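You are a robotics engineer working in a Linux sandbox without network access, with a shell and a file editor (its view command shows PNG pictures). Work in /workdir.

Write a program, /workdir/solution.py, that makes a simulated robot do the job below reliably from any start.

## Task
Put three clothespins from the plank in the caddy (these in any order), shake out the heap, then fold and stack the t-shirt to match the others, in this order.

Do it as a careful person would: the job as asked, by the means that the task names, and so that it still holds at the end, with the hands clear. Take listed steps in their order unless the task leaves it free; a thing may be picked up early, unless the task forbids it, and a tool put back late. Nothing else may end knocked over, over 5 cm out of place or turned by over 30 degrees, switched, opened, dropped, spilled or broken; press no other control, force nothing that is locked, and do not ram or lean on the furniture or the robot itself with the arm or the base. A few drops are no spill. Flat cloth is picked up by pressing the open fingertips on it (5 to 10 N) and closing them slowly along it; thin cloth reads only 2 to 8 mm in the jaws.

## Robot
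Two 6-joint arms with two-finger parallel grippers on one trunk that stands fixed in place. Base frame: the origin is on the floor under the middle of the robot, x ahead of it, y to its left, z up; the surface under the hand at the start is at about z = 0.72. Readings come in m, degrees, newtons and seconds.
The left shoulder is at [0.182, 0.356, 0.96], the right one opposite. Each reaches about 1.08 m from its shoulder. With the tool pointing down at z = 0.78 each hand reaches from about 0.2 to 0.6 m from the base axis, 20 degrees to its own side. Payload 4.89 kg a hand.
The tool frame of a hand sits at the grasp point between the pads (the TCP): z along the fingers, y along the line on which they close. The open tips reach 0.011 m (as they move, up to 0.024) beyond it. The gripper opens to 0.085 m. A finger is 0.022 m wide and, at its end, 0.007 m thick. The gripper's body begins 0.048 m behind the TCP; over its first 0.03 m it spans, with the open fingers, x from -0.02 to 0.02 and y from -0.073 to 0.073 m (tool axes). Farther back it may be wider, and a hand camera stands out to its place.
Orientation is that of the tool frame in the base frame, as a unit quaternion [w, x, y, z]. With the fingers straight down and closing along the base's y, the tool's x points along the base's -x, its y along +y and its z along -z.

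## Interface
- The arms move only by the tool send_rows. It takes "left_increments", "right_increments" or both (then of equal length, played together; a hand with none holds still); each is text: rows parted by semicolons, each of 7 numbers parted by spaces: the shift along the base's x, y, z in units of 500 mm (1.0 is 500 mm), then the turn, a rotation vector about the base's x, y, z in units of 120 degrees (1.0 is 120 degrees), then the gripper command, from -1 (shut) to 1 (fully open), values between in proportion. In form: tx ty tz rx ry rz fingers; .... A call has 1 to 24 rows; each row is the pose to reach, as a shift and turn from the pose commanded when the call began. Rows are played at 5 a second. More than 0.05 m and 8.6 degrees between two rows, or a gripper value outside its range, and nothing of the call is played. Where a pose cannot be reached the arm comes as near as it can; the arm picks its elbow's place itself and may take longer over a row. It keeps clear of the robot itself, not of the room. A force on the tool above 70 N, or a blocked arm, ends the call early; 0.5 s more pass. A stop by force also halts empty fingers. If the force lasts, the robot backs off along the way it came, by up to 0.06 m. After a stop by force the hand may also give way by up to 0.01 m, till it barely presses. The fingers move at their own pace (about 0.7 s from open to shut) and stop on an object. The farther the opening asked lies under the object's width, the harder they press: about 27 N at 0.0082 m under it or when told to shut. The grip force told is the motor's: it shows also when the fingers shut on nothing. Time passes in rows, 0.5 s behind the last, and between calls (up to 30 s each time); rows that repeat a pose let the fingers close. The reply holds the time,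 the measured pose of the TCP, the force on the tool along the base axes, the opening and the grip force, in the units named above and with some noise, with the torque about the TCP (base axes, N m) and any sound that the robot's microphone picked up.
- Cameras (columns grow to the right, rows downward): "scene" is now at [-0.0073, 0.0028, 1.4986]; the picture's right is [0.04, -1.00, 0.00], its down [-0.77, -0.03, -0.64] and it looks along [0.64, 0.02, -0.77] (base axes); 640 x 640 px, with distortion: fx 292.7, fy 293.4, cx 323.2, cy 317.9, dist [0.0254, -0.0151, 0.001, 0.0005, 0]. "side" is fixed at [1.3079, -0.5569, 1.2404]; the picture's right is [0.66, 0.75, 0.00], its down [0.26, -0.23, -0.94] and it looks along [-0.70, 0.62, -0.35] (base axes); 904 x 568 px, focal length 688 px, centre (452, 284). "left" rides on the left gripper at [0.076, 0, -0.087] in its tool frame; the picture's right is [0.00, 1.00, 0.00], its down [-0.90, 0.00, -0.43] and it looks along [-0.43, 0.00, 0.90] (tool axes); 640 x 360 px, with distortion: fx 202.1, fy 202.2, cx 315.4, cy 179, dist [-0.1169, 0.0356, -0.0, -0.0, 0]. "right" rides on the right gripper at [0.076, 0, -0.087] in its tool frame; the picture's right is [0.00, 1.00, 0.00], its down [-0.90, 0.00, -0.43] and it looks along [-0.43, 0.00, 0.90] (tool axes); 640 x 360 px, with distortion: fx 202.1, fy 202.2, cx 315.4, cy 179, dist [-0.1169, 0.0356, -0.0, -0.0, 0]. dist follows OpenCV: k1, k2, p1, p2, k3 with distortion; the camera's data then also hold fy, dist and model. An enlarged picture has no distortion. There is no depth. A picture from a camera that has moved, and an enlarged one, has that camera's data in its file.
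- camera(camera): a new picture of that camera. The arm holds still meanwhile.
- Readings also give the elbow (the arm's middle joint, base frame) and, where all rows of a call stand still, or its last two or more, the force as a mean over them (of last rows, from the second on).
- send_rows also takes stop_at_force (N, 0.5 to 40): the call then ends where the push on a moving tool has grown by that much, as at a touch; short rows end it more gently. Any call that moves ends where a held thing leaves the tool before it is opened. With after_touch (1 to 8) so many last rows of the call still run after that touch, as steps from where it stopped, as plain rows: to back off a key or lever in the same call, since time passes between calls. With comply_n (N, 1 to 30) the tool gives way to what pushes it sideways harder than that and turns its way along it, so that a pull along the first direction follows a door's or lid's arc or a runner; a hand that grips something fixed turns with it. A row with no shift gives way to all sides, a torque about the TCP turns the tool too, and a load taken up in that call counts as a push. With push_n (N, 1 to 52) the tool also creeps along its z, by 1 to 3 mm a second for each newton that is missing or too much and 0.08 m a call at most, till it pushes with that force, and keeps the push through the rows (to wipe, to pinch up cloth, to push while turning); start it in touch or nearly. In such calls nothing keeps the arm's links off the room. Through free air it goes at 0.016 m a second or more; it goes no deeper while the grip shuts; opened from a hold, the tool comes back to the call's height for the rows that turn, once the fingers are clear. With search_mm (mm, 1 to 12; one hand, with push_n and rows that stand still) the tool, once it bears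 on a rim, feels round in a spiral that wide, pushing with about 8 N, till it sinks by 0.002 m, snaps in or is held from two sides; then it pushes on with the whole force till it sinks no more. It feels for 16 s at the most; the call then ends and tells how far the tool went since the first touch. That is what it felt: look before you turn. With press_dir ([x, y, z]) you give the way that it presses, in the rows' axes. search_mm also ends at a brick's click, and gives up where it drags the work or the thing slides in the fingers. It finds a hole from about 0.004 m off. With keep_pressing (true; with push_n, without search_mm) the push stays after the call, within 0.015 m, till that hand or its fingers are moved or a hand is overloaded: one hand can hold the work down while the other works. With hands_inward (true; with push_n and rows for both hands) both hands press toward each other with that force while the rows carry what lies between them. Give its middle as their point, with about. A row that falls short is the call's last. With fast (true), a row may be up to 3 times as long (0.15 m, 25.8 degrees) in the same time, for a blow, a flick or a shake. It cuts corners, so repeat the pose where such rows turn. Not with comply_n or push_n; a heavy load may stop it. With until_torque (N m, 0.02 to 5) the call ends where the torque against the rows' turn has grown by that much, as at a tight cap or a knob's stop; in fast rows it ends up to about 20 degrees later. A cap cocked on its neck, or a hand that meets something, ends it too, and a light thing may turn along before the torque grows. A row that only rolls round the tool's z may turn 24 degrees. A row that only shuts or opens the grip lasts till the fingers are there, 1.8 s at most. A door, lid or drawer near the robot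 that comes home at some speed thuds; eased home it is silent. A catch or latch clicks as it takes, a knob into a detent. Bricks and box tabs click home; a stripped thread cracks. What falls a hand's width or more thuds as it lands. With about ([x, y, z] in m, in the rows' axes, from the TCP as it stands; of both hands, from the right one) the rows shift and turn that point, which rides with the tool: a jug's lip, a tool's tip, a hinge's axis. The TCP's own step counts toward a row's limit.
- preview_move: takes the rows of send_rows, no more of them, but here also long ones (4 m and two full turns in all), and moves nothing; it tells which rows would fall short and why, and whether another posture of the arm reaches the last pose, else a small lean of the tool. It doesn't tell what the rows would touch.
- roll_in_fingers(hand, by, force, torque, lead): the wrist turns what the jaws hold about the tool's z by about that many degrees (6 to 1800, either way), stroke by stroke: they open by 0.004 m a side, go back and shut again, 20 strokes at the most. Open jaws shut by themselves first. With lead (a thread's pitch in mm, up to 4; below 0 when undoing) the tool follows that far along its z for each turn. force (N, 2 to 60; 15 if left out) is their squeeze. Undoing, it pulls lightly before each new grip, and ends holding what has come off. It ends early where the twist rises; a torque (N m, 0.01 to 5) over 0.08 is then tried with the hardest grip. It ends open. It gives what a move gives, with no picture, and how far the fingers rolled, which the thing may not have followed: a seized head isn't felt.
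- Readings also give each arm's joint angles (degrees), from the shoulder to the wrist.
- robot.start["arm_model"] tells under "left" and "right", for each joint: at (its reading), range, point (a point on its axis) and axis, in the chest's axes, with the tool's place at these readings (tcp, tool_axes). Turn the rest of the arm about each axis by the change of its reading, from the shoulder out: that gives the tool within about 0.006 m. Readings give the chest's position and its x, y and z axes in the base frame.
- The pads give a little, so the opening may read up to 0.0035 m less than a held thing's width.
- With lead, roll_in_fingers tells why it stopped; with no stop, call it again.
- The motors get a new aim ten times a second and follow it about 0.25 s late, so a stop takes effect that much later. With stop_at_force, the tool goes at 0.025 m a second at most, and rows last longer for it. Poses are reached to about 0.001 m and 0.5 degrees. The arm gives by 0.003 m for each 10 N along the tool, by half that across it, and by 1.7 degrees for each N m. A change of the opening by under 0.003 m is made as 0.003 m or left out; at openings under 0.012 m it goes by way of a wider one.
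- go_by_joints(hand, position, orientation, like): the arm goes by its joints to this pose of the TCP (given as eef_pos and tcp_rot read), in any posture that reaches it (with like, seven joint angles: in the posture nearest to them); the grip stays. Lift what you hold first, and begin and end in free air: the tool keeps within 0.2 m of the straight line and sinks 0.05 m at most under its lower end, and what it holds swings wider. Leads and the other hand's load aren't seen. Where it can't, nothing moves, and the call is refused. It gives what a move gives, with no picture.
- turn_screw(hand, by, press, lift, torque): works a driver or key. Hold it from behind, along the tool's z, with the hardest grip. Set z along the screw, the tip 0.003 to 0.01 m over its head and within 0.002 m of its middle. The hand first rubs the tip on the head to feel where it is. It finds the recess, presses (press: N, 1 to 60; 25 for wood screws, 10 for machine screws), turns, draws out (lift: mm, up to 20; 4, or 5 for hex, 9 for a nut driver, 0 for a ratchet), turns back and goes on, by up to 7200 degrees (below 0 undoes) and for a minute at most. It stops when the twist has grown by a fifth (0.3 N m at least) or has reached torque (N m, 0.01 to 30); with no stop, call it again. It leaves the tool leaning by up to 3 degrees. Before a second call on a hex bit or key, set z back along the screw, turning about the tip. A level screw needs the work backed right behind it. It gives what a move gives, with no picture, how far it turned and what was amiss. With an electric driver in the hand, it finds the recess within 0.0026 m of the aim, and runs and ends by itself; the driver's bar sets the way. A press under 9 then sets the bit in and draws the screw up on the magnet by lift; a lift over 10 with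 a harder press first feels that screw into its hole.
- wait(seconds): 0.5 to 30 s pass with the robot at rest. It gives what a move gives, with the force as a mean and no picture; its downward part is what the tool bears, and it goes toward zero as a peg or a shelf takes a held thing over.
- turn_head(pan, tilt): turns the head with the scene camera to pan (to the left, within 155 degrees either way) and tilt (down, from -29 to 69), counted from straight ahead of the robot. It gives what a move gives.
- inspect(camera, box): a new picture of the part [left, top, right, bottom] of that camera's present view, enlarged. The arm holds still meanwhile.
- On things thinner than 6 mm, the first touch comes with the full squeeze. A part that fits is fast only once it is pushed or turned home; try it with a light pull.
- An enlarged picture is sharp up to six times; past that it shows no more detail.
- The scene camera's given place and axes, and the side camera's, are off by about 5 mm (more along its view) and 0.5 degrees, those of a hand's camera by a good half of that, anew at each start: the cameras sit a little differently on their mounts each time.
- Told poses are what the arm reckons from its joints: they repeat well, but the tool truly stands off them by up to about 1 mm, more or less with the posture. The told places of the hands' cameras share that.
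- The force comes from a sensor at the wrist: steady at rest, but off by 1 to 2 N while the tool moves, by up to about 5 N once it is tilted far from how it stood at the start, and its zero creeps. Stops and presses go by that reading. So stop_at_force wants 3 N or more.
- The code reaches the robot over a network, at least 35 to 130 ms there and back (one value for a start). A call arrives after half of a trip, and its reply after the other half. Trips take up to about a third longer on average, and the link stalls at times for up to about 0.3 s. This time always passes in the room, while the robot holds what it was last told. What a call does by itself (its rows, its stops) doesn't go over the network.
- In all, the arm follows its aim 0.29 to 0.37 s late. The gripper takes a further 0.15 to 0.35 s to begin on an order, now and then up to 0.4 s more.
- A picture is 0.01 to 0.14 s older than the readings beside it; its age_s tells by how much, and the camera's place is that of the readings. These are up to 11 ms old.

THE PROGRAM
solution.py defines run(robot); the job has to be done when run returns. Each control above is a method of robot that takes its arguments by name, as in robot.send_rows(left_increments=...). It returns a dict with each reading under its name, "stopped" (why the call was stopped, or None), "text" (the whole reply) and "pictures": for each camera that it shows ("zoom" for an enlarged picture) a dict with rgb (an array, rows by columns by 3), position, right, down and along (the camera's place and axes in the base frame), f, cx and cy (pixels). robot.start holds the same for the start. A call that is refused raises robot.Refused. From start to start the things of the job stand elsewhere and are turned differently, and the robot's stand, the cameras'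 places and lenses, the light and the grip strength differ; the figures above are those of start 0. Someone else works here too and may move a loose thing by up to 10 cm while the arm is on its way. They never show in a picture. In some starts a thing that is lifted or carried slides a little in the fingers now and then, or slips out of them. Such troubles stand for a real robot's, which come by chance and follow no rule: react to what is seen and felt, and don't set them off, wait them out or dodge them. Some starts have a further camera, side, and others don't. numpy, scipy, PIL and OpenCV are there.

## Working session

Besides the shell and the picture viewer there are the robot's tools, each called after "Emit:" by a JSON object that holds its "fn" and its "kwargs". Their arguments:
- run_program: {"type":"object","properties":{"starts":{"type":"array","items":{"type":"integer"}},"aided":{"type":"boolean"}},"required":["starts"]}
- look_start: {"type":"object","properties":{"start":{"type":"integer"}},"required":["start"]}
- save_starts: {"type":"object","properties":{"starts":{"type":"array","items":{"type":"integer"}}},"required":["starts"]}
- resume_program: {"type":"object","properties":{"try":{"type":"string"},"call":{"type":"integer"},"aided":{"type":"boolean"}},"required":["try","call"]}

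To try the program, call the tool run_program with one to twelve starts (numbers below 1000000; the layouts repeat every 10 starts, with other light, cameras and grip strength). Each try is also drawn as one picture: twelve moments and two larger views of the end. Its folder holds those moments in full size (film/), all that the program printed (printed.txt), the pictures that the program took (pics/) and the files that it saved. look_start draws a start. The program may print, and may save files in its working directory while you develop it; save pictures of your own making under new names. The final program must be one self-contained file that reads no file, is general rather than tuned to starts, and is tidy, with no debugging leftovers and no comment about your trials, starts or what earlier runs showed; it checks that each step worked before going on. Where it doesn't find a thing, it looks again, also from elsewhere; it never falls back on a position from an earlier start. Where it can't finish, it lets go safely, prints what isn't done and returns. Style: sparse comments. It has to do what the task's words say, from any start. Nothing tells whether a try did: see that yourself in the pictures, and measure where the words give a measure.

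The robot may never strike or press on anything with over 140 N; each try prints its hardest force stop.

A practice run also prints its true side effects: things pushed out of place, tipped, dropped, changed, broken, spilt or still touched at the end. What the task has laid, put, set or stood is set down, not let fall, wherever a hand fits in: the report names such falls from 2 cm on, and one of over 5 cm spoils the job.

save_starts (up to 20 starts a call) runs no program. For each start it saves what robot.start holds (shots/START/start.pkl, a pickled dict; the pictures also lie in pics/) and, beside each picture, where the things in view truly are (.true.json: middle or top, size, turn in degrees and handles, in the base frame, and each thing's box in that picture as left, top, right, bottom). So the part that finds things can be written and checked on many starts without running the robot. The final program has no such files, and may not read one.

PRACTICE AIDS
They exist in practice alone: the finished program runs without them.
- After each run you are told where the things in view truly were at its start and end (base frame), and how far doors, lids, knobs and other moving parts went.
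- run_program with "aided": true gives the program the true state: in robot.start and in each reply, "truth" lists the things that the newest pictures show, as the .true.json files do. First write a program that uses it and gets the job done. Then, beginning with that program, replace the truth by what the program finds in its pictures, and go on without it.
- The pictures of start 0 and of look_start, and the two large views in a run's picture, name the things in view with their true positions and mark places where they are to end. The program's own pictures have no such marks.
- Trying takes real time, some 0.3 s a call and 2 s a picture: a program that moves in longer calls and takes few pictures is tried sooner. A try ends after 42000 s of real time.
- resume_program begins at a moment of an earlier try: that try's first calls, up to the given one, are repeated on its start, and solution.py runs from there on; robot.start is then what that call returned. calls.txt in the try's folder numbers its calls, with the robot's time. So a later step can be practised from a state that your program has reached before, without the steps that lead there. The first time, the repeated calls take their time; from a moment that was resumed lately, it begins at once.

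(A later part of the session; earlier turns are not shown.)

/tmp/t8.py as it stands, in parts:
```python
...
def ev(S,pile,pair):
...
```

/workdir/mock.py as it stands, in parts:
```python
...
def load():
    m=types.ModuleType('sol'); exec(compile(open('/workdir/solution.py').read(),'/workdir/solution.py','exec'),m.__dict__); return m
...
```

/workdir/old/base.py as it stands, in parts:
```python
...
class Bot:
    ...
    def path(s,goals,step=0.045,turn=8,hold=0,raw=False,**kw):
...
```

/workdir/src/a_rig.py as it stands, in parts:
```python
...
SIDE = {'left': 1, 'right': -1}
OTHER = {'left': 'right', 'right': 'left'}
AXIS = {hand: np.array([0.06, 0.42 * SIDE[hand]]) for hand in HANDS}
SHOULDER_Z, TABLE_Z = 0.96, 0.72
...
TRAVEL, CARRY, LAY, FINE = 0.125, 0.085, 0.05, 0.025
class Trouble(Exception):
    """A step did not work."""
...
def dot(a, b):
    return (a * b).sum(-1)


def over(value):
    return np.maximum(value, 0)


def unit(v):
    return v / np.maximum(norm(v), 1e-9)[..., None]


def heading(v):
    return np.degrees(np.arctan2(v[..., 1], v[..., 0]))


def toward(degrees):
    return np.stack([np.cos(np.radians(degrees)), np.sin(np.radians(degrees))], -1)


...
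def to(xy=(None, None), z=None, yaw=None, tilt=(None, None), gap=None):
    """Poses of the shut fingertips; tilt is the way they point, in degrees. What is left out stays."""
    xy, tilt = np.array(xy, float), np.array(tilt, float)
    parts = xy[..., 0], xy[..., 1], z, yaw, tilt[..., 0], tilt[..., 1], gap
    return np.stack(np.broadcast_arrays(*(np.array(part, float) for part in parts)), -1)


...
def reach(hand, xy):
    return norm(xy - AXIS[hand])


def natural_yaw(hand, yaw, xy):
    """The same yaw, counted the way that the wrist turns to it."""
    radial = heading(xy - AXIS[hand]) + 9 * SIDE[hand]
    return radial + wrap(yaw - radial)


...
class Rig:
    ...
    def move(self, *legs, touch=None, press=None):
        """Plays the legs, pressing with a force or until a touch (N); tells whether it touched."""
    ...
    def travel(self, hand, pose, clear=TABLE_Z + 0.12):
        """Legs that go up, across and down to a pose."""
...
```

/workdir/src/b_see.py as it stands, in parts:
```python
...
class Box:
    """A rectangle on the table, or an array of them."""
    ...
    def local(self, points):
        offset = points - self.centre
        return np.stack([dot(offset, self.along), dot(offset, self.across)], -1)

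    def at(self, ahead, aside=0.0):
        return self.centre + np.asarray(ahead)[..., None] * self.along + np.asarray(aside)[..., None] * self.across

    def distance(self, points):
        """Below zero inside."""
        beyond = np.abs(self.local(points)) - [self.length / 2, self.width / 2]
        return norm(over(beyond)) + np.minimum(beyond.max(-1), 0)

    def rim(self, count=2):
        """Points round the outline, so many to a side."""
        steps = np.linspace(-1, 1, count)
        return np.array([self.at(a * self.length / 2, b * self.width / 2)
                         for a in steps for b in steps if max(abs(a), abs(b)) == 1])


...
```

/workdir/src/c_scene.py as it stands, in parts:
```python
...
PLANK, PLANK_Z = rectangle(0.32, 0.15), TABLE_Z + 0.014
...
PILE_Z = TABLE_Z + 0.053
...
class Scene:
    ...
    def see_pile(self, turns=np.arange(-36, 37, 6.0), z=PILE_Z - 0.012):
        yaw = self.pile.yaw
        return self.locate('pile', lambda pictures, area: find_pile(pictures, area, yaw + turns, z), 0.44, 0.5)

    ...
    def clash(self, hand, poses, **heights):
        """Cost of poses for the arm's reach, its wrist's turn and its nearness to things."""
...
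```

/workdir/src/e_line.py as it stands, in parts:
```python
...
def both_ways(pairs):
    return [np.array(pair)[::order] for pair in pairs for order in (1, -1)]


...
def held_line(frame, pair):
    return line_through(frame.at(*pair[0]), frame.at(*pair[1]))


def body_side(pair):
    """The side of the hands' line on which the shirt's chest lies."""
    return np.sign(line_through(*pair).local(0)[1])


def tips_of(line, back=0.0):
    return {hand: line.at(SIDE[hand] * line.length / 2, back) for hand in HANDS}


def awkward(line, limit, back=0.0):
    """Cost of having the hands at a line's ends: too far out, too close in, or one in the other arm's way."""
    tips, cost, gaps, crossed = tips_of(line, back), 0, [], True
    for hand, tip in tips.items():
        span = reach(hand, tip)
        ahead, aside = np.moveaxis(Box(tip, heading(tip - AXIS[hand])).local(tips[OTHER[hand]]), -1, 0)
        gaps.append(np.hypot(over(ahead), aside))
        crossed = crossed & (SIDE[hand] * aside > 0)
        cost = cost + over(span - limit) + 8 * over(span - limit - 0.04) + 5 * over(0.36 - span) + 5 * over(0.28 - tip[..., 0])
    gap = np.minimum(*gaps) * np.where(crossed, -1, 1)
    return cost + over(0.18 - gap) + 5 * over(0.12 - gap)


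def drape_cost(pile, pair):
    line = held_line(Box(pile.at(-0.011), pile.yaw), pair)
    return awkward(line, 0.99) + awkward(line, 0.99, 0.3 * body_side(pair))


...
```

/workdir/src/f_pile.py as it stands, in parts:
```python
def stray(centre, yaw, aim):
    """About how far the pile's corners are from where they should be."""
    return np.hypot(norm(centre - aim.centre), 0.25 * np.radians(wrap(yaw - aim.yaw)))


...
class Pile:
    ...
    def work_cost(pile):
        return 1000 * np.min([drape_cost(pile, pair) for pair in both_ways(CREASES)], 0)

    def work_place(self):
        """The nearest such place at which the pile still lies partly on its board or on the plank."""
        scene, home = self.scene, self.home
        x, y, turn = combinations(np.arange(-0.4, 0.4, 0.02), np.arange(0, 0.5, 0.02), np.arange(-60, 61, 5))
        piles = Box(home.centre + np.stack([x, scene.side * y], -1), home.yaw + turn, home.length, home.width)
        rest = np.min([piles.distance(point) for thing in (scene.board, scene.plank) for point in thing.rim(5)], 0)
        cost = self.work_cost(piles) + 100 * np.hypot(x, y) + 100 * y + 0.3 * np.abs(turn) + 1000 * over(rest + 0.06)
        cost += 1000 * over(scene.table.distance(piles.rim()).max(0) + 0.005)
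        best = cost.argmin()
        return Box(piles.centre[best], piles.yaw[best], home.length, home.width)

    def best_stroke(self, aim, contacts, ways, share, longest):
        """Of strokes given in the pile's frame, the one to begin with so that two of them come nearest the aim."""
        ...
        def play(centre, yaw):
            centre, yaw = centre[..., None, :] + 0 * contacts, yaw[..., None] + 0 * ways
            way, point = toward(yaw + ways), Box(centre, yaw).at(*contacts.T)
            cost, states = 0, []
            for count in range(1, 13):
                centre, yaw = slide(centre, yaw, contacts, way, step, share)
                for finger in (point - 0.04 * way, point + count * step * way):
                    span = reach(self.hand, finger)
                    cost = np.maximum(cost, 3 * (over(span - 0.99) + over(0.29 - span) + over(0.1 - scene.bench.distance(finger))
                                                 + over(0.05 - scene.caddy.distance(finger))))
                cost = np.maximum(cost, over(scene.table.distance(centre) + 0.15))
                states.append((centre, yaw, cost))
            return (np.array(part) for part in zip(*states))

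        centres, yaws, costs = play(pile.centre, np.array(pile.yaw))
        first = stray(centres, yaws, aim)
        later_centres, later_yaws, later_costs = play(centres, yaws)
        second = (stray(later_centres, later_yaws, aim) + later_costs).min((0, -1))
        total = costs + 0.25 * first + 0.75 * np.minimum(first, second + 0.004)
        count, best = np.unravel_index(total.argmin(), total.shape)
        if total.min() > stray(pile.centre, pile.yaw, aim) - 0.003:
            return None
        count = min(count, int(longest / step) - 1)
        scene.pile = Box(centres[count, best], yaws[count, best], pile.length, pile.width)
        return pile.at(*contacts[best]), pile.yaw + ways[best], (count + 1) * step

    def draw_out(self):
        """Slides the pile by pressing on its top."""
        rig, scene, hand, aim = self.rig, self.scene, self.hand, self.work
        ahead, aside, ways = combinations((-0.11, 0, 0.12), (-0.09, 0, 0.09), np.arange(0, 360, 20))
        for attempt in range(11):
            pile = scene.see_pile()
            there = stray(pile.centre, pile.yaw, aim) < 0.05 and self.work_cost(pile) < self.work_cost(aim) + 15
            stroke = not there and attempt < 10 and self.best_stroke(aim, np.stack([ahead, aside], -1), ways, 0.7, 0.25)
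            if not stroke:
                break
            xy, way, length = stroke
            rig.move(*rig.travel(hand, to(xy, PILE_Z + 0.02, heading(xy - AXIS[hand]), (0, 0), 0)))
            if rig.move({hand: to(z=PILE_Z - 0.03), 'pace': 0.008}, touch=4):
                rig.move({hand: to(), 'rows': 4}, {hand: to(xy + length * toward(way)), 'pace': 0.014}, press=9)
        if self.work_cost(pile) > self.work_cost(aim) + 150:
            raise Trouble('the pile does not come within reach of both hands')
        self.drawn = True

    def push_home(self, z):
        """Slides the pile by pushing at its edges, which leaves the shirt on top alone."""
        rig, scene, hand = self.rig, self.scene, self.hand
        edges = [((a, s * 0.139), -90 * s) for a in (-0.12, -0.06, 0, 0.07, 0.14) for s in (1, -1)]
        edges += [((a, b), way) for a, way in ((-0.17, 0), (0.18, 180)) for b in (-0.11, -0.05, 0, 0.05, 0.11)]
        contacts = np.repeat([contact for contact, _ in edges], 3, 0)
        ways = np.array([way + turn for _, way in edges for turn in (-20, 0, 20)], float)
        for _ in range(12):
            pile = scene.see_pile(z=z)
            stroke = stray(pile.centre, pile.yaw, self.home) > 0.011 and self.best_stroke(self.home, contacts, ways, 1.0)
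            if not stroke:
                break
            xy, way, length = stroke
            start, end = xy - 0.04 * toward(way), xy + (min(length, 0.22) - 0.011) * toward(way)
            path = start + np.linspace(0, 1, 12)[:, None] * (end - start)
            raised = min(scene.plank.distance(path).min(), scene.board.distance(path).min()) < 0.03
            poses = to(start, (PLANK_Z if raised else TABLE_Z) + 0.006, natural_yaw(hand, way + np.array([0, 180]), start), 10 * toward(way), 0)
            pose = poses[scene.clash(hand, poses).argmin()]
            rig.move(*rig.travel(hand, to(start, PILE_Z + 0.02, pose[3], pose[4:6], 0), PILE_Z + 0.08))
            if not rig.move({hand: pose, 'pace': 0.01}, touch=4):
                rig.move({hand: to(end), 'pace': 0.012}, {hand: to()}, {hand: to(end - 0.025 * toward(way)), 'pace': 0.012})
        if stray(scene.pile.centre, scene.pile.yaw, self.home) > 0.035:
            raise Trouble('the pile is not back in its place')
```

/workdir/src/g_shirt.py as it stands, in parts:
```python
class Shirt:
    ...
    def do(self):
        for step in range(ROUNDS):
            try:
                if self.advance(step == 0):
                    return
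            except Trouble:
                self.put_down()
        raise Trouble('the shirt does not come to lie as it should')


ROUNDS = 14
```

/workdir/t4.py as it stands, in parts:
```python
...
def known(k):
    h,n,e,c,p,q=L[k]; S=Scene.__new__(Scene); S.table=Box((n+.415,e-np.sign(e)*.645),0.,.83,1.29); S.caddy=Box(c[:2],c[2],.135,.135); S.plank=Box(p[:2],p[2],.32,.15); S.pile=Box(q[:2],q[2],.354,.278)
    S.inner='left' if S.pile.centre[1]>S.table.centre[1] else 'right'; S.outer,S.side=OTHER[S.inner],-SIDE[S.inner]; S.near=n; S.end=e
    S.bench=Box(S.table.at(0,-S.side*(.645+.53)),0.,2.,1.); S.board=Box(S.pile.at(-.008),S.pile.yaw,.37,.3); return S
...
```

```bash
cd /workdir && cat t4.py ld.py mock.py src/layouts.py; echo ------; cat /tmp/t7.py; echo -----; cat /tmp/t8.py; ls runs | tail -30; ls start0/pics shots/0 shots/0/pics
```

```text
import sys,time; sys.path.insert(0,'/workdir')
from ld import *
M=mod('a_rig.py','b_see.py','c_scene.py','d_pins.py','e_line.py','f_pile.py','g_shirt.py'); globals().update({k:v for k,v in vars(M).items() if k[0]!='_'})
np.set_printoptions(precision=3,suppress=True,linewidth=200)
L=mod('layouts.py').LAYOUTS
def known(k):
    h,n,e,c,p,q=L[k]; S=Scene.__new__(Scene); S.table=Box((n+.415,e-np.sign(e)*.645),0.,.83,1.29); S.caddy=Box(c[:2],c[2],.135,.135); S.plank=Box(p[:2],p[2],.32,.15); S.pile=Box(q[:2],q[2],.354,.278)
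    S.inner='left' if S.pile.centre[1]>S.table.centre[1] else 'right'; S.outer,S.side=OTHER[S.inner],-SIDE[S.inner]; S.near=n; S.end=e
    S.bench=Box(S.table.at(0,-S.side*(.645+.53)),0.,2.,1.); S.board=Box(S.pile.at(-.008),S.pile.yaw,.37,.3); return S
def canvas(S):
    im=np.full((330,460,3),255,np.uint8); c=S.table.centre[1]
    def px(p): p=np.array(p); return np.round(np.stack([230-(p[...,1]-c)*280,340-p[...,0]*280-20],-1)).astype(np.int32)
    def box(B,col,t=1):
        cv2.polylines(im,[px(B.rim()[[0,1,3,2]])],True,col,t)
        if B.length>.35 and B.length<.7: cv2.circle(im,tuple(map(int,px(B.at(-B.length/2+.03)))),4,col,1)
    for B,col in ((S.table,(0,0,0)),(S.plank,(0,180,200)),(S.board,(60,90,120)),(S.caddy,(255,150,150))): box(B,col)
    for h in HANDS: cv2.circle(im,tuple(map(int,px(AXIS[h]))),20,(100,100,100),1)
    return im,px,box
if __name__=='__main__':
  ims=[]
  for k in range(10):
    S=known(k); P=Pile(None,S); t0=time.time(); W=P.work_place(); N=Pins(None,S); pins={}
    for t in ('high_s','midz0','midz1'):
        for q in pk('013_start%d'%k,t)[1]:
            if q['name']=='clothespin': pins[tuple(q['centre'])]=q
    N.loose=[Box(q['centre'][:2],q['yaw'],.08,.018) for q in pins.values()]
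    park=N.parking_place(W); via=N.way_for_caddy(S.caddy.centre,park); im,px,box=canvas(S); box(W,(0,0,255),2)
    cv2.polylines(im,[px([S.caddy.centre,via,park])],False,(255,0,0),1); S.caddy=Box(park,S.caddy.yaw,.135,.135); box(S.caddy,(255,0,0))
    print(k,'work',W.centre,W.yaw,'cost %.1f'%P.work_cost(W),'park',park,'%.1fs'%(time.time()-t0))
    for p in N.loose:
        box(p,(0,100,0)); g,m=N.grip_for(p); print('     pin',p.centre,p.yaw,'R%.2f'%reach(S.inner,p.centre),g,m,'clash %.1f'%S.clash(S.inner,g))
    ims.append(im)
  mont(ims,'v/m.jpg',4,330)
import pickle,glob,os,sys,types,numpy as np,cv2
from mont import mont
def mod(*files):
    m=types.ModuleType('sol'); exec(compile(''.join(open('/workdir/src/'+f).read() for f in files),'sol','exec'),m.__dict__); return m
def pk(run,tag): return pickle.load(open(f'/workdir/runs/{run}/{tag}.pkl','rb'))
ST=[0,1,2,3,4,5,6,7,8,9,13,16]
import json,re
def pic(path):
    d=json.load(open(path[:-4]+'.json')); d['rgb']=cv2.imread(path)[...,::-1].copy(); return d
def pics(run,pat='*'): return [pic(f) for f in sorted(glob.glob(f'/workdir/runs/{run}/pics/{pat}.png'))]
import pickle,json,sys,os,numpy as np,cv2,types
from scipy.spatial.transform import Rotation as Rot
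def load():
    m=types.ModuleType('sol'); exec(compile(open('/workdir/solution.py').read(),'/workdir/solution.py','exec'),m.__dict__); return m
def quat(q): return Rot.from_quat([q[1],q[2],q[3],q[0]])
def links(h,p,R):
    s=1 if h=='left' else -1; B=np.array([.06,.42*s,.96]); z=R.apply([0,0,1.]); C=p-.242*z; d=C-B
    phi=np.arctan2(d[1],d[0])+s*np.arcsin(.134/max(np.hypot(*d[:2]),.135)); r=np.array([np.cos(phi),np.sin(phi),0]); n=np.array([-r[1],r[0],0])
    k=np.cross(z,n); W=C-.1*k/np.linalg.norm(k); u=(W-B)@r; w=W[2]-B[2]; D=np.hypot(u,w)
    a=np.arctan2(w,u)+np.arccos(np.clip((.425**2+D*D-.392**2)/(2*.425*D),-1,1)); E=B+.425*(np.cos(a)*r+[0,0,np.sin(a)]); off=-s*n*.134
    segs=[(B-[0,0,.2],B+[0,0,.05],.075),(B+off,E+off,.062),(E+off,E,.06),(E,W-off,.048),(W-off*1.2,W+off*.3,.045),(W,C,.045),(C-.05*z,p-.09*z,.045),(p-.06*z-R.apply([0,.05,0]),p-.06*z+R.apply([0,.05,0]),.022),(p-.06*z,p+.015*z,.015),(p-.087*z,p-.087*z+R.apply([.076,0,0]),.022)]
    pts=np.array([[*(a+(b-a)*t),rr] for a,b,rr in segs for t in np.linspace(0,1,9)])
    return pts,D*np.sign(u+.05),np.degrees(phi)
class Mock:
    class Refused(Exception): pass
    def __init__(s,n):
        s.start=pickle.load(open(f'/workdir/shots/{n}/start.pkl','rb')); s.start['truth']=json.load(open(f'/workdir/shots/{n}/pics/000_scene.true.json'))['things']; s.st=dict(s.start); s.st['stopped']=None; s.n=0; s.tag=''
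    def send_rows(s,**kw):
        s.n+=1; T={}; n=0; msg={}
        for h in('left','right'):
            p0=np.array(s.st[h+'_eef_pos']);R0=quat(s.st[h+'_tcp_rot']); T[h]=[(p0,R0)]
            if h+'_increments' in kw:
                rows=np.array([[float(v) for v in r.split()] for r in kw[h+'_increments'].split(';')]); n=len(rows); assert n<=24 and np.isfinite(rows).all()
                k=3 if kw.get('fast') else 1
                for r in rows:
                    p=p0+r[:3]*.5;R=Rot.from_rotvec(r[3:6]*120,degrees=True)*R0; pp,RR=T[h][-1]
                    assert np.linalg.norm(p-pp)<=.05*k and np.degrees((R*RR.inv()).magnitude())<=8.6*k,(p,pp,np.degrees((R*RR.inv()).magnitude())); T[h].append((p,R))
                q=R.as_quat(); s.st[h+'_eef_pos']=list(p); s.st[h+'_tcp_rot']=[q[3],*q[:3]]; s.st[h+'_finger_gap']=max((rows[-1,6]+1)*.0425,.004)
        for i in range(1,n+1):
            L={}
            for h in T:
                p,R=T[h][min(i,len(T[h])-1)]; L[h],D,phi=links(h,p,R)
                if not .135<D<.815 and len(T[h])>1: msg['reach '+h]=(p.round(2),D.round(3))
                low=(L[h][9:,2]-L[h][9:,3]); low=np.delete(low,np.s_[63:72]).min()
                if low<.73: msg['low '+h]=round(low,3)
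                z=R.apply([0,0,1.]); nn=np.array([-np.sin(np.radians(phi)),np.cos(np.radians(phi)),0]); k=np.cross(z,nn); k/=np.linalg.norm(k); x=R.apply([1.,0,0])
                j6=np.degrees(np.arctan2(np.cross(k,-x)@z,k@-x))
                if abs(j6)>165: msg['j6 '+h]=round(j6)
                mast=np.hypot(L[h][:,0],L[h][:,1])-L[h][:,3]
                if mast.min()<.08: msg['mast '+h]=round(mast.min(),2)
            a,b=L['left'],L['right']; d=np.linalg.norm(a[:,None,:3]-b[None,:,:3],axis=-1)-a[:,None,3]-b[None,:,3]
            if d.min()<min(.045,msg.get('clear',(9,))[0]): ij=np.unravel_index(d.argmin(),d.shape); msg['clear']=(round(d.min(),3),int(ij[0]//9),int(ij[1]//9),i)
        if msg: print('  call',s.n,s.tag,msg)
        s.st['time_s']+=n*.2+.7
        return dict(s.st)
    def camera(s,camera): return {'pictures':s.start['pictures'],'truth':s.start['truth']}
    def inspect(s,camera,box): return {'pictures':{'zoom':s.start['pictures'][camera]},'truth':s.start['truth']}
    def __getattr__(s,k): return lambda **kw: dict(s.st)
def fake(m,R):
    S=m.Shirt; st={'stage':None,'n':0}
    for name in('hang_up','open_diagonal','lay_by_side','lay_by_hem','fold_sides','fold_in','fold_up','stack'):
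        def mk(name,f):
            def g(self,*a,**k):
                if name=='fold_in': st['folds']=st.get('folds',[])+[float(a[0].local(list(a[1].values())[0][0])[0])]
                else: st['stage']=name; st['n']=0; R.tag=name
                return f(self,*a,**k)
            return g
        if hasattr(S,name): setattr(S,name,mk(name,getattr(S,name)))
    half=[(0,.237),(.43,.237),(.41,.27),(.51,.345),(.62,.235),(.68,.09)]
    def poly(B,h): return np.array([B.at(a,b) for a,b in h]+[B.at(a,-b) for a,b in h[::-1]])
    def see(self,hands,z=0):
        s=st['stage']; st['n']+=1; P=self.rig.pose; B=self.spot
        if s=='hang_up' and not self.rig.holds(self.outer):
            t=[t for t in R.start['truth'] if t['name']=='orange t-shirt'][0]; pl=np.array(t['corners'])[:,:2]
        elif s=='hang_up':
            w=m.unit(P[self.outer][4:6]); e=P[self.outer][:2]; pl=np.array([e-.47*w,e-.2*w+.08*m.left_of(w),e-.2*w-.08*m.left_of(w)])
        elif s=='open_diagonal':
            a=P[self.inner][:2]; pl=np.array([a,a+[0,self.side*.7],a+[.44,self.side*.3]])
        elif s=='lay_by_side':
            pl=poly(self.hem,half)
        elif s=='lay_by_hem': pl=poly(B,half)
        elif s=='fold_sides':
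            f=st.get('folds',[]); lo=.143 if any(x<.2 for x in f) else .237
            pl=poly(B,[(0,lo)]+([(.43,.143),(.66,.143),(.68,.09)] if any(x>.3 for x in f) else half[1:]))
        else: pl=poly(B,[(.31,.143),(.66,.143),(.68,.09)])
        g=self.grid; im=np.zeros(g.xy.shape[:2],np.uint8); cv2.fillPoly(im,[np.round((pl-g.xy[0,0])/g.cell).astype(np.int32)[:,::-1].copy()],1)
        self.points=g.xy[im>0]; self.ink=0.; return self.points
    S.see=see; S.front_shows=lambda self,*a: self.side<0
    ta=S.tauten
    def tauten(self,c,a,z,w,most): return ta(self,c,a,z,w,0.7 if most>.72 else w+.04)
    S.tauten=tauten
if __name__=='__main__':
    os.makedirs('/tmp/mock',exist_ok=True); os.chdir('/tmp/mock')
    for n in sys.argv[1:]:
        print('start',n); os.system('rm -f /tmp/mock/*'); m=load(); R=Mock(n); fake(m,R); m.run(R); print(open('log.txt').readline().strip())
# heap, near, end, caddy, plank, pile
LAYOUTS={0:((.668,-.204),.31,-.39,(.521,.262,-140),(.85,.435,0),(.933,.692,4)),1:((.589,-.317),.21,-.5,(.489,.235,23),(.759,.293,-1),(.838,.592,0)),
2:((.626,-.714),.25,-.85,(.59,-.027,172),(.766,-.028,0),(.851,.253,4)),3:((.785,.112),.255,.31,(.655,-.36,-108),(.545,-.52,0),(.508,-.81,183)),
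4:((.687,-.353),.3,-.5,(.762,.195,64),(.86,.295,-4),(.925,.583,1)),5:((.586,-.268),.3,-.46,(.701,.299,126),(.85,.375,0),(.93,.63,0)),
6:((.784,.017),.26,.2,(.835,-.808,100),(.581,-.614,1),(.474,-.88,181)),7:((.627,-.486),.26,-.65,(.48,.06,-13),(.81,.16,5),(.84,.44,7)),
8:((.693,-.237),.31,-.39,(.458,.45,-15),(.834,.417,-6),(.917,.71,1)),9:((.596,-.39),.22,-.5,(.617,.219,-69),(.764,.318,-7),(.812,.601,8))}
------
import sys; sys.path.insert(0,'/workdir')
from t4 import *
ims=[]
for k in range(10):
    S=known(k); t0=time.time(); P=Pile(None,S); W=P.work; N=Pins(None,S)
    park=N.parking_place(W); im,px,box=canvas(S); box(W,(0,0,255),2); S.caddy=Box(park,S.caddy.yaw,.135,.135); box(S.caddy,(255,0,0))
    print(k,'work',W.centre,W.yaw,'cost %.1f'%P.work_cost(W),[round(float(drape_cost(W,p)),3) for p in both_ways(CREASES)],'park',park,'%.1fs'%(time.time()-t0))
    ims.append(im)
mont(ims,'v/m.jpg',4,250)
-----
import sys; sys.path.insert(0,'/workdir')
from t4 import *
class R: pass
def ev(S,pile,pair):
    rig=R(); rig.pose={'left':to((.6,.2),1,-90,(0,0),0),'right':to((.6,-.2),1,90,(0,0),0)}; H=Hands(rig,S); S.pile=pile
    line,side=held_line(Box(pile.at(-.013),pile.yaw),pair*[1,.131/CREASE]),body_side(pair); line.length+=.015
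    stops=np.array([stop(line,PILE_Z+.62,side*DRAPE[0][0])]+[stop(line,PILE_Z-.005+z,side*b,.04,22*side*(b==0)) for b,z in DRAPE]); stops=in_steps(stops)
    cs,bs,ts=[],[],[]
    for h in HANDS:
        w=np.array([H.poses(h,stops,p) for p in PITCHES]); p=within_reach(h,w.reshape(-1,7),2.5).reshape(w.shape)
        cs.append(S.clash(h,p).max(1)); bs.append(skeleton(h,p)[0]); ts.append(norm(p[...,4:6]))
    gap=np.array([apart(l,bs[1]).min(1) for l in bs[0]])
    cost=cs[0][:,None]+cs[1]+1000*over(.06-gap)+8000*over(.02-gap); i,j=np.unravel_index(cost.argmin(),cost.shape)
    tips=[tips_of(line,b) for b in (0,side*.305)]
    return cost.min(),gap[i,j],PITCHES[i],PITCHES[j],ts[0][i].max(),ts[1][j].max(),ts[1][j][-1],[reach(S.outer,t[S.outer]) for t in tips],side
S=known(0); S.caddy=Box((.4,.9),0,.135,.135)
for yaw in (0,15,30,45,60):
  for xy in ((.6,.40),(.6,.45),(.68,.36),(.68,.41),(.68,.46),(.76,.36),(.76,.42)):
    P=Box(xy,yaw,.354,.278); r=[ev(S,P,p) for p in both_ways(CREASES)[1::2]]
    print(yaw,xy,' | '.join('c%4.0f gap %.3f p %3d %3d tilt %2d %2d end %2d R %.2f %.2f s%d'%(*x[:7],*x[7],x[8]) for x in r))
008_start8
009_start1
009_start9
010_start8
011_start8
012_start1
012_start9
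013_start0
013_start1
013_start13
013_start16
013_start2
013_start3
013_start4
013_start5
013_start6
013_start7
013_start8
013_start9
014_start8
015_start0
015_start1
015_start2
015_start3
015_start4
015_start5
015_start6
015_start7
015_start8
015_start9
shots/0:
pics
start.pkl

shots/0/pics:
000_left.json
000_left.png
000_left.true.json
000_right.json
000_right.png
000_right.true.json
000_scene.json
000_scene.png
000_scene.true.json
000_side.json
000_side.png
000_side.true.json

start0/pics:
000_left.json
000_left.png
000_right.json
000_right.png
000_scene.json
000_scene.png
000_side.json
000_side.png
```

View /workdir/start0/pics/000_scene.png

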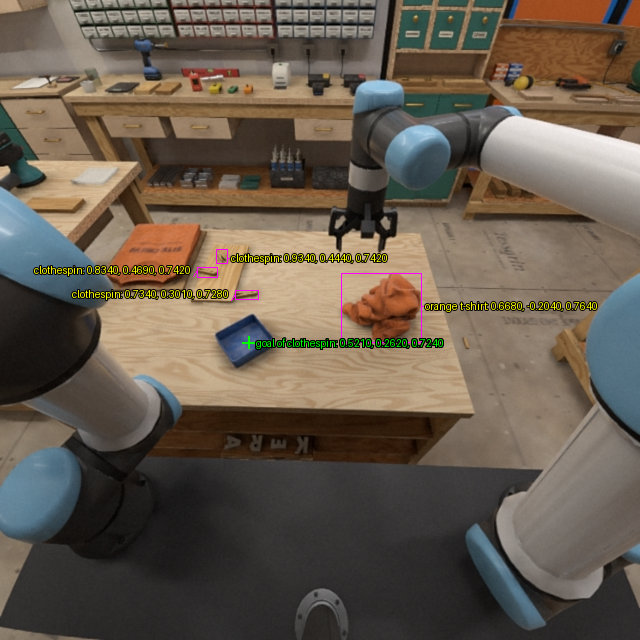

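```bash
cd /workdir && cat > /tmp/t9.py <<'E'
import sys; sys.path.insert(0,'/workdir')
src=open('/tmp/t8.py').read().split("S=known(0)")[0]; exec(src)
def parts(line,back):
    tips=tips_of(line,back); gaps=[]; sp=[]
    for hand,tip in tips.items():
        ahead,aside=Box(tip,heading(tip-AXIS[hand])).local(tips[OTHER[hand]]); gaps.append(np.hypot(over(ahead),aside)*np.sign(-SIDE[hand]*aside)); sp.append(reach(hand,tip))
    return gaps,sp
S=known(0); S.caddy=Box((.4,.9),0,.135,.135)
rng=np.random.default_rng(0); out=[]
for i in range(500):
    P=Box((rng.uniform(.5,.9),rng.uniform(.1,.55)),rng.uniform(0,90),.354,.278)
    for p in both_ways(CREASES)[1::2]:
        x=ev(S,P,p); line=held_line(Box(P.at(-.011),P.yaw),p); g0,s0=parts(line,0); g1,s1=parts(line,.3*body_side(p))
        out.append([*P.centre,P.yaw,x[8],x[0],x[1],*g0,*g1,*s0,*s1])
np.save('/tmp/feas.npy',np.array(out))
E
time python /tmp/t9.py && python - <<'E'
import numpy as np
np.set_printoptions(precision=2,suppress=True,linewidth=200)
d=np.load('/tmp/feas.npy')
g=np.minimum(np.abs(d[:,6:8]).min(1),np.abs(d[:,8:10]).min(1)); R0=d[:,11]; R1=d[:,13]
ok=(R0<1.0)&(R1<1.03)&(d[:,[10,12]].min(1)>.36)
for lo in np.arange(0,.24,.02):
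    m=ok&(g>=lo)&(g<lo+.02)&(d[:,7]>0)
    if m.any(): print('gap %.2f n%d'%(lo,m.sum()),np.percentile(d[m,4],[10,50,90,100]),np.percentile(d[m,5],[0,10,50]))
m0=g>.12
for lo in np.arange(.9,1.12,.02):
    m=m0&(R0>=lo)&(R0<lo+.02)&(R1<1.03)
    if m.any(): print('R0 %.2f n%d'%(lo,m.sum()),np.percentile(d[m,4],[10,50,90,100]))
for lo in np.arange(.9,1.16,.02):
    m=m0&(R1>=lo)&(R1<lo+.02)&(R0<1.0)
    if m.any(): print('R1 %.2f n%d'%(lo,m.sum()),np.percentile(d[m,4],[10,50,90,100]))
good=d[d[:,4]<40]; good=good[np.argsort(-good[:,1])][:25]; print(good)
E
```

```text
gap 0.08 n2 [ 88.25 113.24 138.22 144.47] [0.04 0.04 0.05]
gap 0.10 n12 [ 17.43  53.1   93.37 105.65] [0.03 0.04 0.06]
gap 0.12 n22 [  5.05   5.24  91.45 706.29] [-0.03  0.06  0.07]
gap 0.14 n33 [  5.13   5.42  65.66 480.15] [-0.03  0.06  0.08]
gap 0.16 n24 [   5.1     5.32  228.22 1047.72] [-0.    0.05  0.09]
gap 0.18 n47 [  5.05   5.15   5.48 912.98] [0.05 0.07 0.09]
gap 0.20 n47 [  4.8    5.01   5.3  230.65] [0.06 0.06 0.08]
gap 0.22 n32 [4.41 4.7  5.01 5.14] [0.06 0.06 0.08]
R0 0.90 n18 [  5.1    5.21 123.6  530.16]
R0 0.92 n22 [  5.13   5.23  49.09 507.59]
R0 0.94 n20 [  5.21   5.46 326.64 579.86]
R0 0.96 n19 [  5.11   5.38   6.44 912.98]
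R0 0.98 n14 [   5.2     7.29  573.61 1047.72]
R0 1.00 n19 [ 14.15  31.12 448.75 919.33]
R0 1.02 n11 [  66.03  186.95  677.25 1572.93]
R0 1.04 n23 [ 449.59  623.6  1190.19 1528.44]
R0 1.06 n8 [ 969.54 1110.4  1243.29 1313.36]
R0 1.08 n11 [1379.59 1511.81 1661.37 1736.39]
R0 1.10 n10 [1676.43 1859.7  2134.24 2217.5 ]
R0 1.12 n6 [2256.72 2381.14 2602.62 2792.79]
R1 0.90 n16 [  5.03   5.27 220.14 530.16]
R1 0.92 n19 [  4.97   5.19  13.78 212.17]
R1 0.94 n16 [   4.97    5.5   530.01 1047.72]
R1 0.96 n17 [  5.01   5.21 282.66 346.05]
R1 0.98 n14 [  4.72   5.41 425.84 706.29]
R1 1.00 n13 [ 4.83  5.17  8.1  42.78]
R1 1.02 n13 [4.93 5.2  5.8  9.37]
R1 1.04 n19 [ 4.97  5.28 10.18 33.54]
R1 1.06 n6 [ 5.04  5.6  13.7  18.01]
R1 1.08 n10 [ 26.27  40.13 109.89 253.44]
R1 1.10 n13 [204.74 399.26 533.57 545.1 ]
R1 1.12 n3 [669.41 939.19 944.93 946.37]
R1 1.14 n4 [1052.66 1082.05 1268.97 1344.6 ]
[[ 0.54  0.49 86.42 -1.   33.54  0.03  0.17  0.22  0.2   0.22  0.42  0.92  0.68  1.05]
 [ 0.53  0.47 70.84  1.   18.02  0.05  0.19  0.22  0.13 -0.22  0.68  0.99  0.46  0.94]
 [ 0.69  0.47 61.26 -1.   34.29  0.07  0.13 -0.22  0.18  0.22  0.63  1.02  0.85  1.06]
 [ 0.51  0.47 82.15  1.    5.87  0.07  0.2   0.22  0.16  0.22  0.64  0.99  0.39  0.89]
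 [ 0.68  0.45 63.52 -1.    6.26  0.06  0.14  0.22  0.18  0.22  0.62  1.    0.84  1.05]
 [ 0.53  0.45 73.91  1.    5.7   0.06  0.2   0.22  0.15  0.22  0.66  0.97  0.43  0.9 ]
 [ 0.6   0.45 68.16  1.    5.49  0.07  0.19  0.22  0.14  0.22  0.74  1.    0.51  0.95]
 [ 0.72  0.45 64.07 -1.   17.68  0.08  0.15  0.22  0.19  0.22  0.65  1.01  0.88  1.08]
 [ 0.63  0.44 68.74  1.   34.83  0.07  0.19  0.22  0.15  0.22  0.78  1.02  0.54  0.95]
 [ 0.63  0.44 68.74 -1.    9.37  0.06  0.16  0.22  0.19  0.22  0.55  0.96  0.79  1.03]
 [ 0.65  0.44 62.   -1.    8.72  0.06  0.14 -0.22  0.18  0.22  0.59  0.98  0.81  1.02]
 [ 0.65  0.44 62.    1.   23.44  0.09  0.18  0.22  0.14 -0.22  0.8   1.01  0.58  0.98]
 [ 0.59  0.44 57.93  1.   27.88  0.06  0.17  0.22  0.12 -0.22  0.74  0.96  0.54  0.96]
 [ 0.51  0.43 71.11  1.    9.59  0.06  0.19  0.22  0.14 -0.22  0.65  0.94  0.42  0.89]
 [ 0.67  0.43 64.   -1.    5.32  0.08  0.15  0.22  0.19  0.22  0.59  0.97  0.82  1.02]
 [ 0.67  0.43 64.    1.   33.3   0.08  0.19  0.22  0.15  0.22  0.81  1.02  0.58  0.97]
 [ 0.62  0.43 61.9   1.    5.39  0.08  0.18  0.22  0.14 -0.22  0.76  0.98  0.54  0.95]
 [ 0.62  0.43 61.9  -1.   37.4   0.03  0.14 -0.22  0.18  0.22  0.55  0.95  0.78  0.98]
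 [ 0.65  0.42 63.84  1.    8.73  0.07  0.19  0.22  0.15  0.22  0.79  1.    0.56  0.95]
 [ 0.65  0.42 63.84 -1.    5.36  0.06  0.15  0.22  0.19  0.22  0.57  0.95  0.81  1.01]
 [ 0.59  0.41 62.61  1.    5.41  0.08  0.19  0.22  0.14 -0.22  0.74  0.95  0.51  0.93]
 [ 0.53  0.41 71.93  1.    5.61  0.07  0.2   0.22  0.16  0.22  0.66  0.93  0.42  0.87]
 [ 0.55  0.4  58.25  1.   28.27  0.06  0.18  0.22  0.12 -0.22  0.7   0.9   0.48  0.91]
 [ 0.63  0.4  81.05 -1.    5.27  0.08  0.2   0.22  0.21  0.22  0.49  0.89  0.76  1.03]
 [ 0.74  0.4  59.42 -1.    5.43  0.11  0.15  0.22  0.19  0.22  0.67  0.99  0.9   1.05]]
real	0m29.581s
user	0m24.730s
sys	0m5.015s
```

```bash
cd /workdir && python - <<'E'
import re
p='src/e_line.py'; s=open(p).read()
s=s.replace("return cost + over(0.18 - gap) + 5 * over(0.12 - gap)","return cost + 0.25 * over(0.18 - gap) + 5 * over(0.125 - gap)")
s=s.replace("return awkward(line, 0.99) + awkward(line, 0.99, 0.3 * body_side(pair))","return awkward(line, 0.965) + awkward(line, 1.02, 0.3 * body_side(pair))")
open(p,'w').write(s)
p='src/f_pile.py'; s=open(p).read()
a=s.index("    def push_home")
s=s[:a]+'''    def push_home(self, z):
        """Slides the pile by pushing at the edges of its lowest shirt, which leaves the one on top alone."""
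        rig, scene, hand = self.rig, self.scene, self.hand
        edges = [((a, s * 0.139), -90 * s) for a in (-0.12, -0.06, 0, 0.07, 0.14) for s in (1, -1)]
        edges += [((a, b), way) for a, way in ((-0.16, 0), (0.178, 180)) for b in (-0.11, -0.05, 0, 0.05, 0.11)]
        contacts = np.repeat([contact for contact, _ in edges], 3, 0)
        ways = np.array([way + turn for _, way in edges for turn in (-20, 0, 20)], float)
        for attempt in range(17):
            pile = scene.see_pile(z=z)
            there = stray(pile.centre, pile.yaw, self.home) < 0.01 + 0.0005 * attempt
            stroke = not there and attempt < 16 and self.best_stroke(self.home, contacts, ways, 1.25, 0.14)
            if not stroke:
                break
            xy, way, length, expected = stroke
            path = xy + np.append(np.arange(-0.045, length - 0.014, 0.012), length - 0.01)[:, None] * toward(way)
            room = np.minimum(scene.plank.distance(path), scene.board.distance(path))
            height = np.interp(room, (0.03, 0.05), (PLANK_Z, TABLE_Z)) + 0.007
            poses = to(path[0], height[0], natural_yaw(hand, way + np.array([0, 180]), path[0]), 22 * toward(way), 0)
            pose = poses[scene.clash(hand, poses).argmin()]
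            rig.move(*rig.travel(hand, to(pose[:2], PILE_Z + 0.03, pose[3], pose[4:6], 0), PILE_Z + 0.09))
            if not rig.move({hand: pose, 'pace': 0.01}, touch=4):
                rig.move(*({hand: to(point, level)} for point, level in zip(path[1:], height[1:])), {hand: to()},
                         {hand: to(path[-1] - 0.025 * toward(way), PLANK_Z + 0.012), 'pace': FINE}, {hand: to(z=PILE_Z + 0.09), 'pace': LAY})
                scene.pile = expected
        if stray(pile.centre, pile.yaw, self.home) > 0.035:
            raise Trouble('the pile is not back in its place')
'''
s=s.replace('''                    span = reach(self.hand, finger)
                    cost = np.maximum(cost, 3 * (over(span - 0.99) + over(0.29 - span) + over(0.1 - scene.bench.distance(finger))
                                                 + over(0.05 - scene.caddy.distance(finger))))
''','''                    span, outward = reach(self.hand, finger), dot(way, unit(finger - AXIS[self.hand]))
                    cost = np.maximum(cost, 3 * (over(span - 0.99 - 0.07 * np.minimum(outward, 0.3)) + over(0.29 - span)
                                                 + over(0.1 - scene.bench.distance(finger)) + over(0.05 - scene.caddy.distance(finger))))
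''')
s=s.replace('''        count = min(count, int(longest / step) - 1)
        scene.pile = Box(centres[count, best], yaws[count, best], pile.length, pile.width)
        return pile.at(*contacts[best]), pile.yaw + ways[best], (count + 1) * step
''','''        count = min(count, max(int(longest / step) - 1, 0))
        expected = Box(centres[count, best], yaws[count, best], pile.length, pile.width)
        return pile.at(*contacts[best]), pile.yaw + ways[best], (count + 1) * step, expected
''')
s=s.replace('''            xy, way, length = stroke
            rig.move(*rig.travel(hand, to(xy, PILE_Z + 0.02, heading''','''            xy, way, length, expected = stroke
            rig.move(*rig.travel(hand, to(xy, PILE_Z + 0.02, heading''')
s=s.replace("""'pace': 0.014}, press=9)
""","""'pace': 0.014}, press=9)
                scene.pile = expected
""")
s=s.replace('''        rest = np.min([piles.distance(point) for thing in (scene.board, scene.plank) for point in thing.rim(5)], 0)
        cost = self.work_cost(piles) + 100 * np.hypot(x, y) + 100 * y + 0.3 * np.abs(turn) + 1000 * over(rest + 0.06)
''','''        overhang = np.minimum(scene.board.distance(piles.centre), scene.plank.distance(piles.centre))
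        cost = self.work_cost(piles) + 100 * np.hypot(x, y) + 100 * y + 0.3 * np.abs(turn) + 400 * over(overhang + 0.01)
''').replace('"""The nearest such place at which the pile still lies partly on its board or on the plank."""','"""The nearest place at which both hands reach the pile, and where its board or the plank still bears it."""')
s=s.replace("np.arange(-60, 61, 5))","np.arange(-70, 71, 5))")
open(p,'w').write(s)
p='src/g_shirt.py'; s=open(p).read()
s=s.replace("\n\nROUNDS = 14\n","\n\n").replace("range(ROUNDS)","range(14)")
open(p,'w').write(s)
E
tail -12 src/g_shirt.py; python /tmp/t7.py
```

```text
        return False

    def do(self):
        for step in range(14):
            try:
                if self.advance(step == 0):
                    return
            except Trouble:
                self.put_down()
        raise Trouble('the shirt does not come to lie as it should')


0 work [0.713 0.372] 64.0 cost 3.1 [4.804, 0.003, 4.728, 0.109] park [0.53 0.73] 0.2s
1 work [0.718 0.352] 65.0 cost 1.3 [4.632, 0.001, 4.549, 0.047] park [0.49 0.62] 0.2s
2 work [0.831 0.213] 59.0 cost 0.0 [4.416, 0.0, 4.319, 0.057] park [0.53 0.27] 0.1s
3 work [ 0.608 -0.57 ] 113.0 cost 12.2 [4.723, 0.012, 4.731, 0.047] park [ 0.835 -0.82 ] 0.1s
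4 work [0.725 0.363] 61.0 cost 4.4 [4.763, 0.004, 4.695, 0.064] park [0.54 0.62] 0.1s
5 work [0.71 0.37] 65.0 cost 2.4 [4.764, 0.002, 4.685, 0.1] park [0.54 0.66] 0.1s
6 work [ 0.594 -0.58 ] 111.0 cost 11.9 [4.852, 0.012, 4.856, 0.053] park [ 0.8  -0.89] 0.1s
7 work [0.7 0.4] 62.0 cost 7.1 [4.957, 0.007, 4.894, 0.148] park [0.42 0.47] 0.1s
8 work [0.697 0.39 ] 61.0 cost 6.4 [4.761, 0.006, 4.701, 0.047] park [0.45 0.73] 0.1s
9 work [0.692 0.381] 68.0 cost 1.5 [4.757, 0.001, 4.671, 0.12] park [0.48 0.62] 0.1s
```

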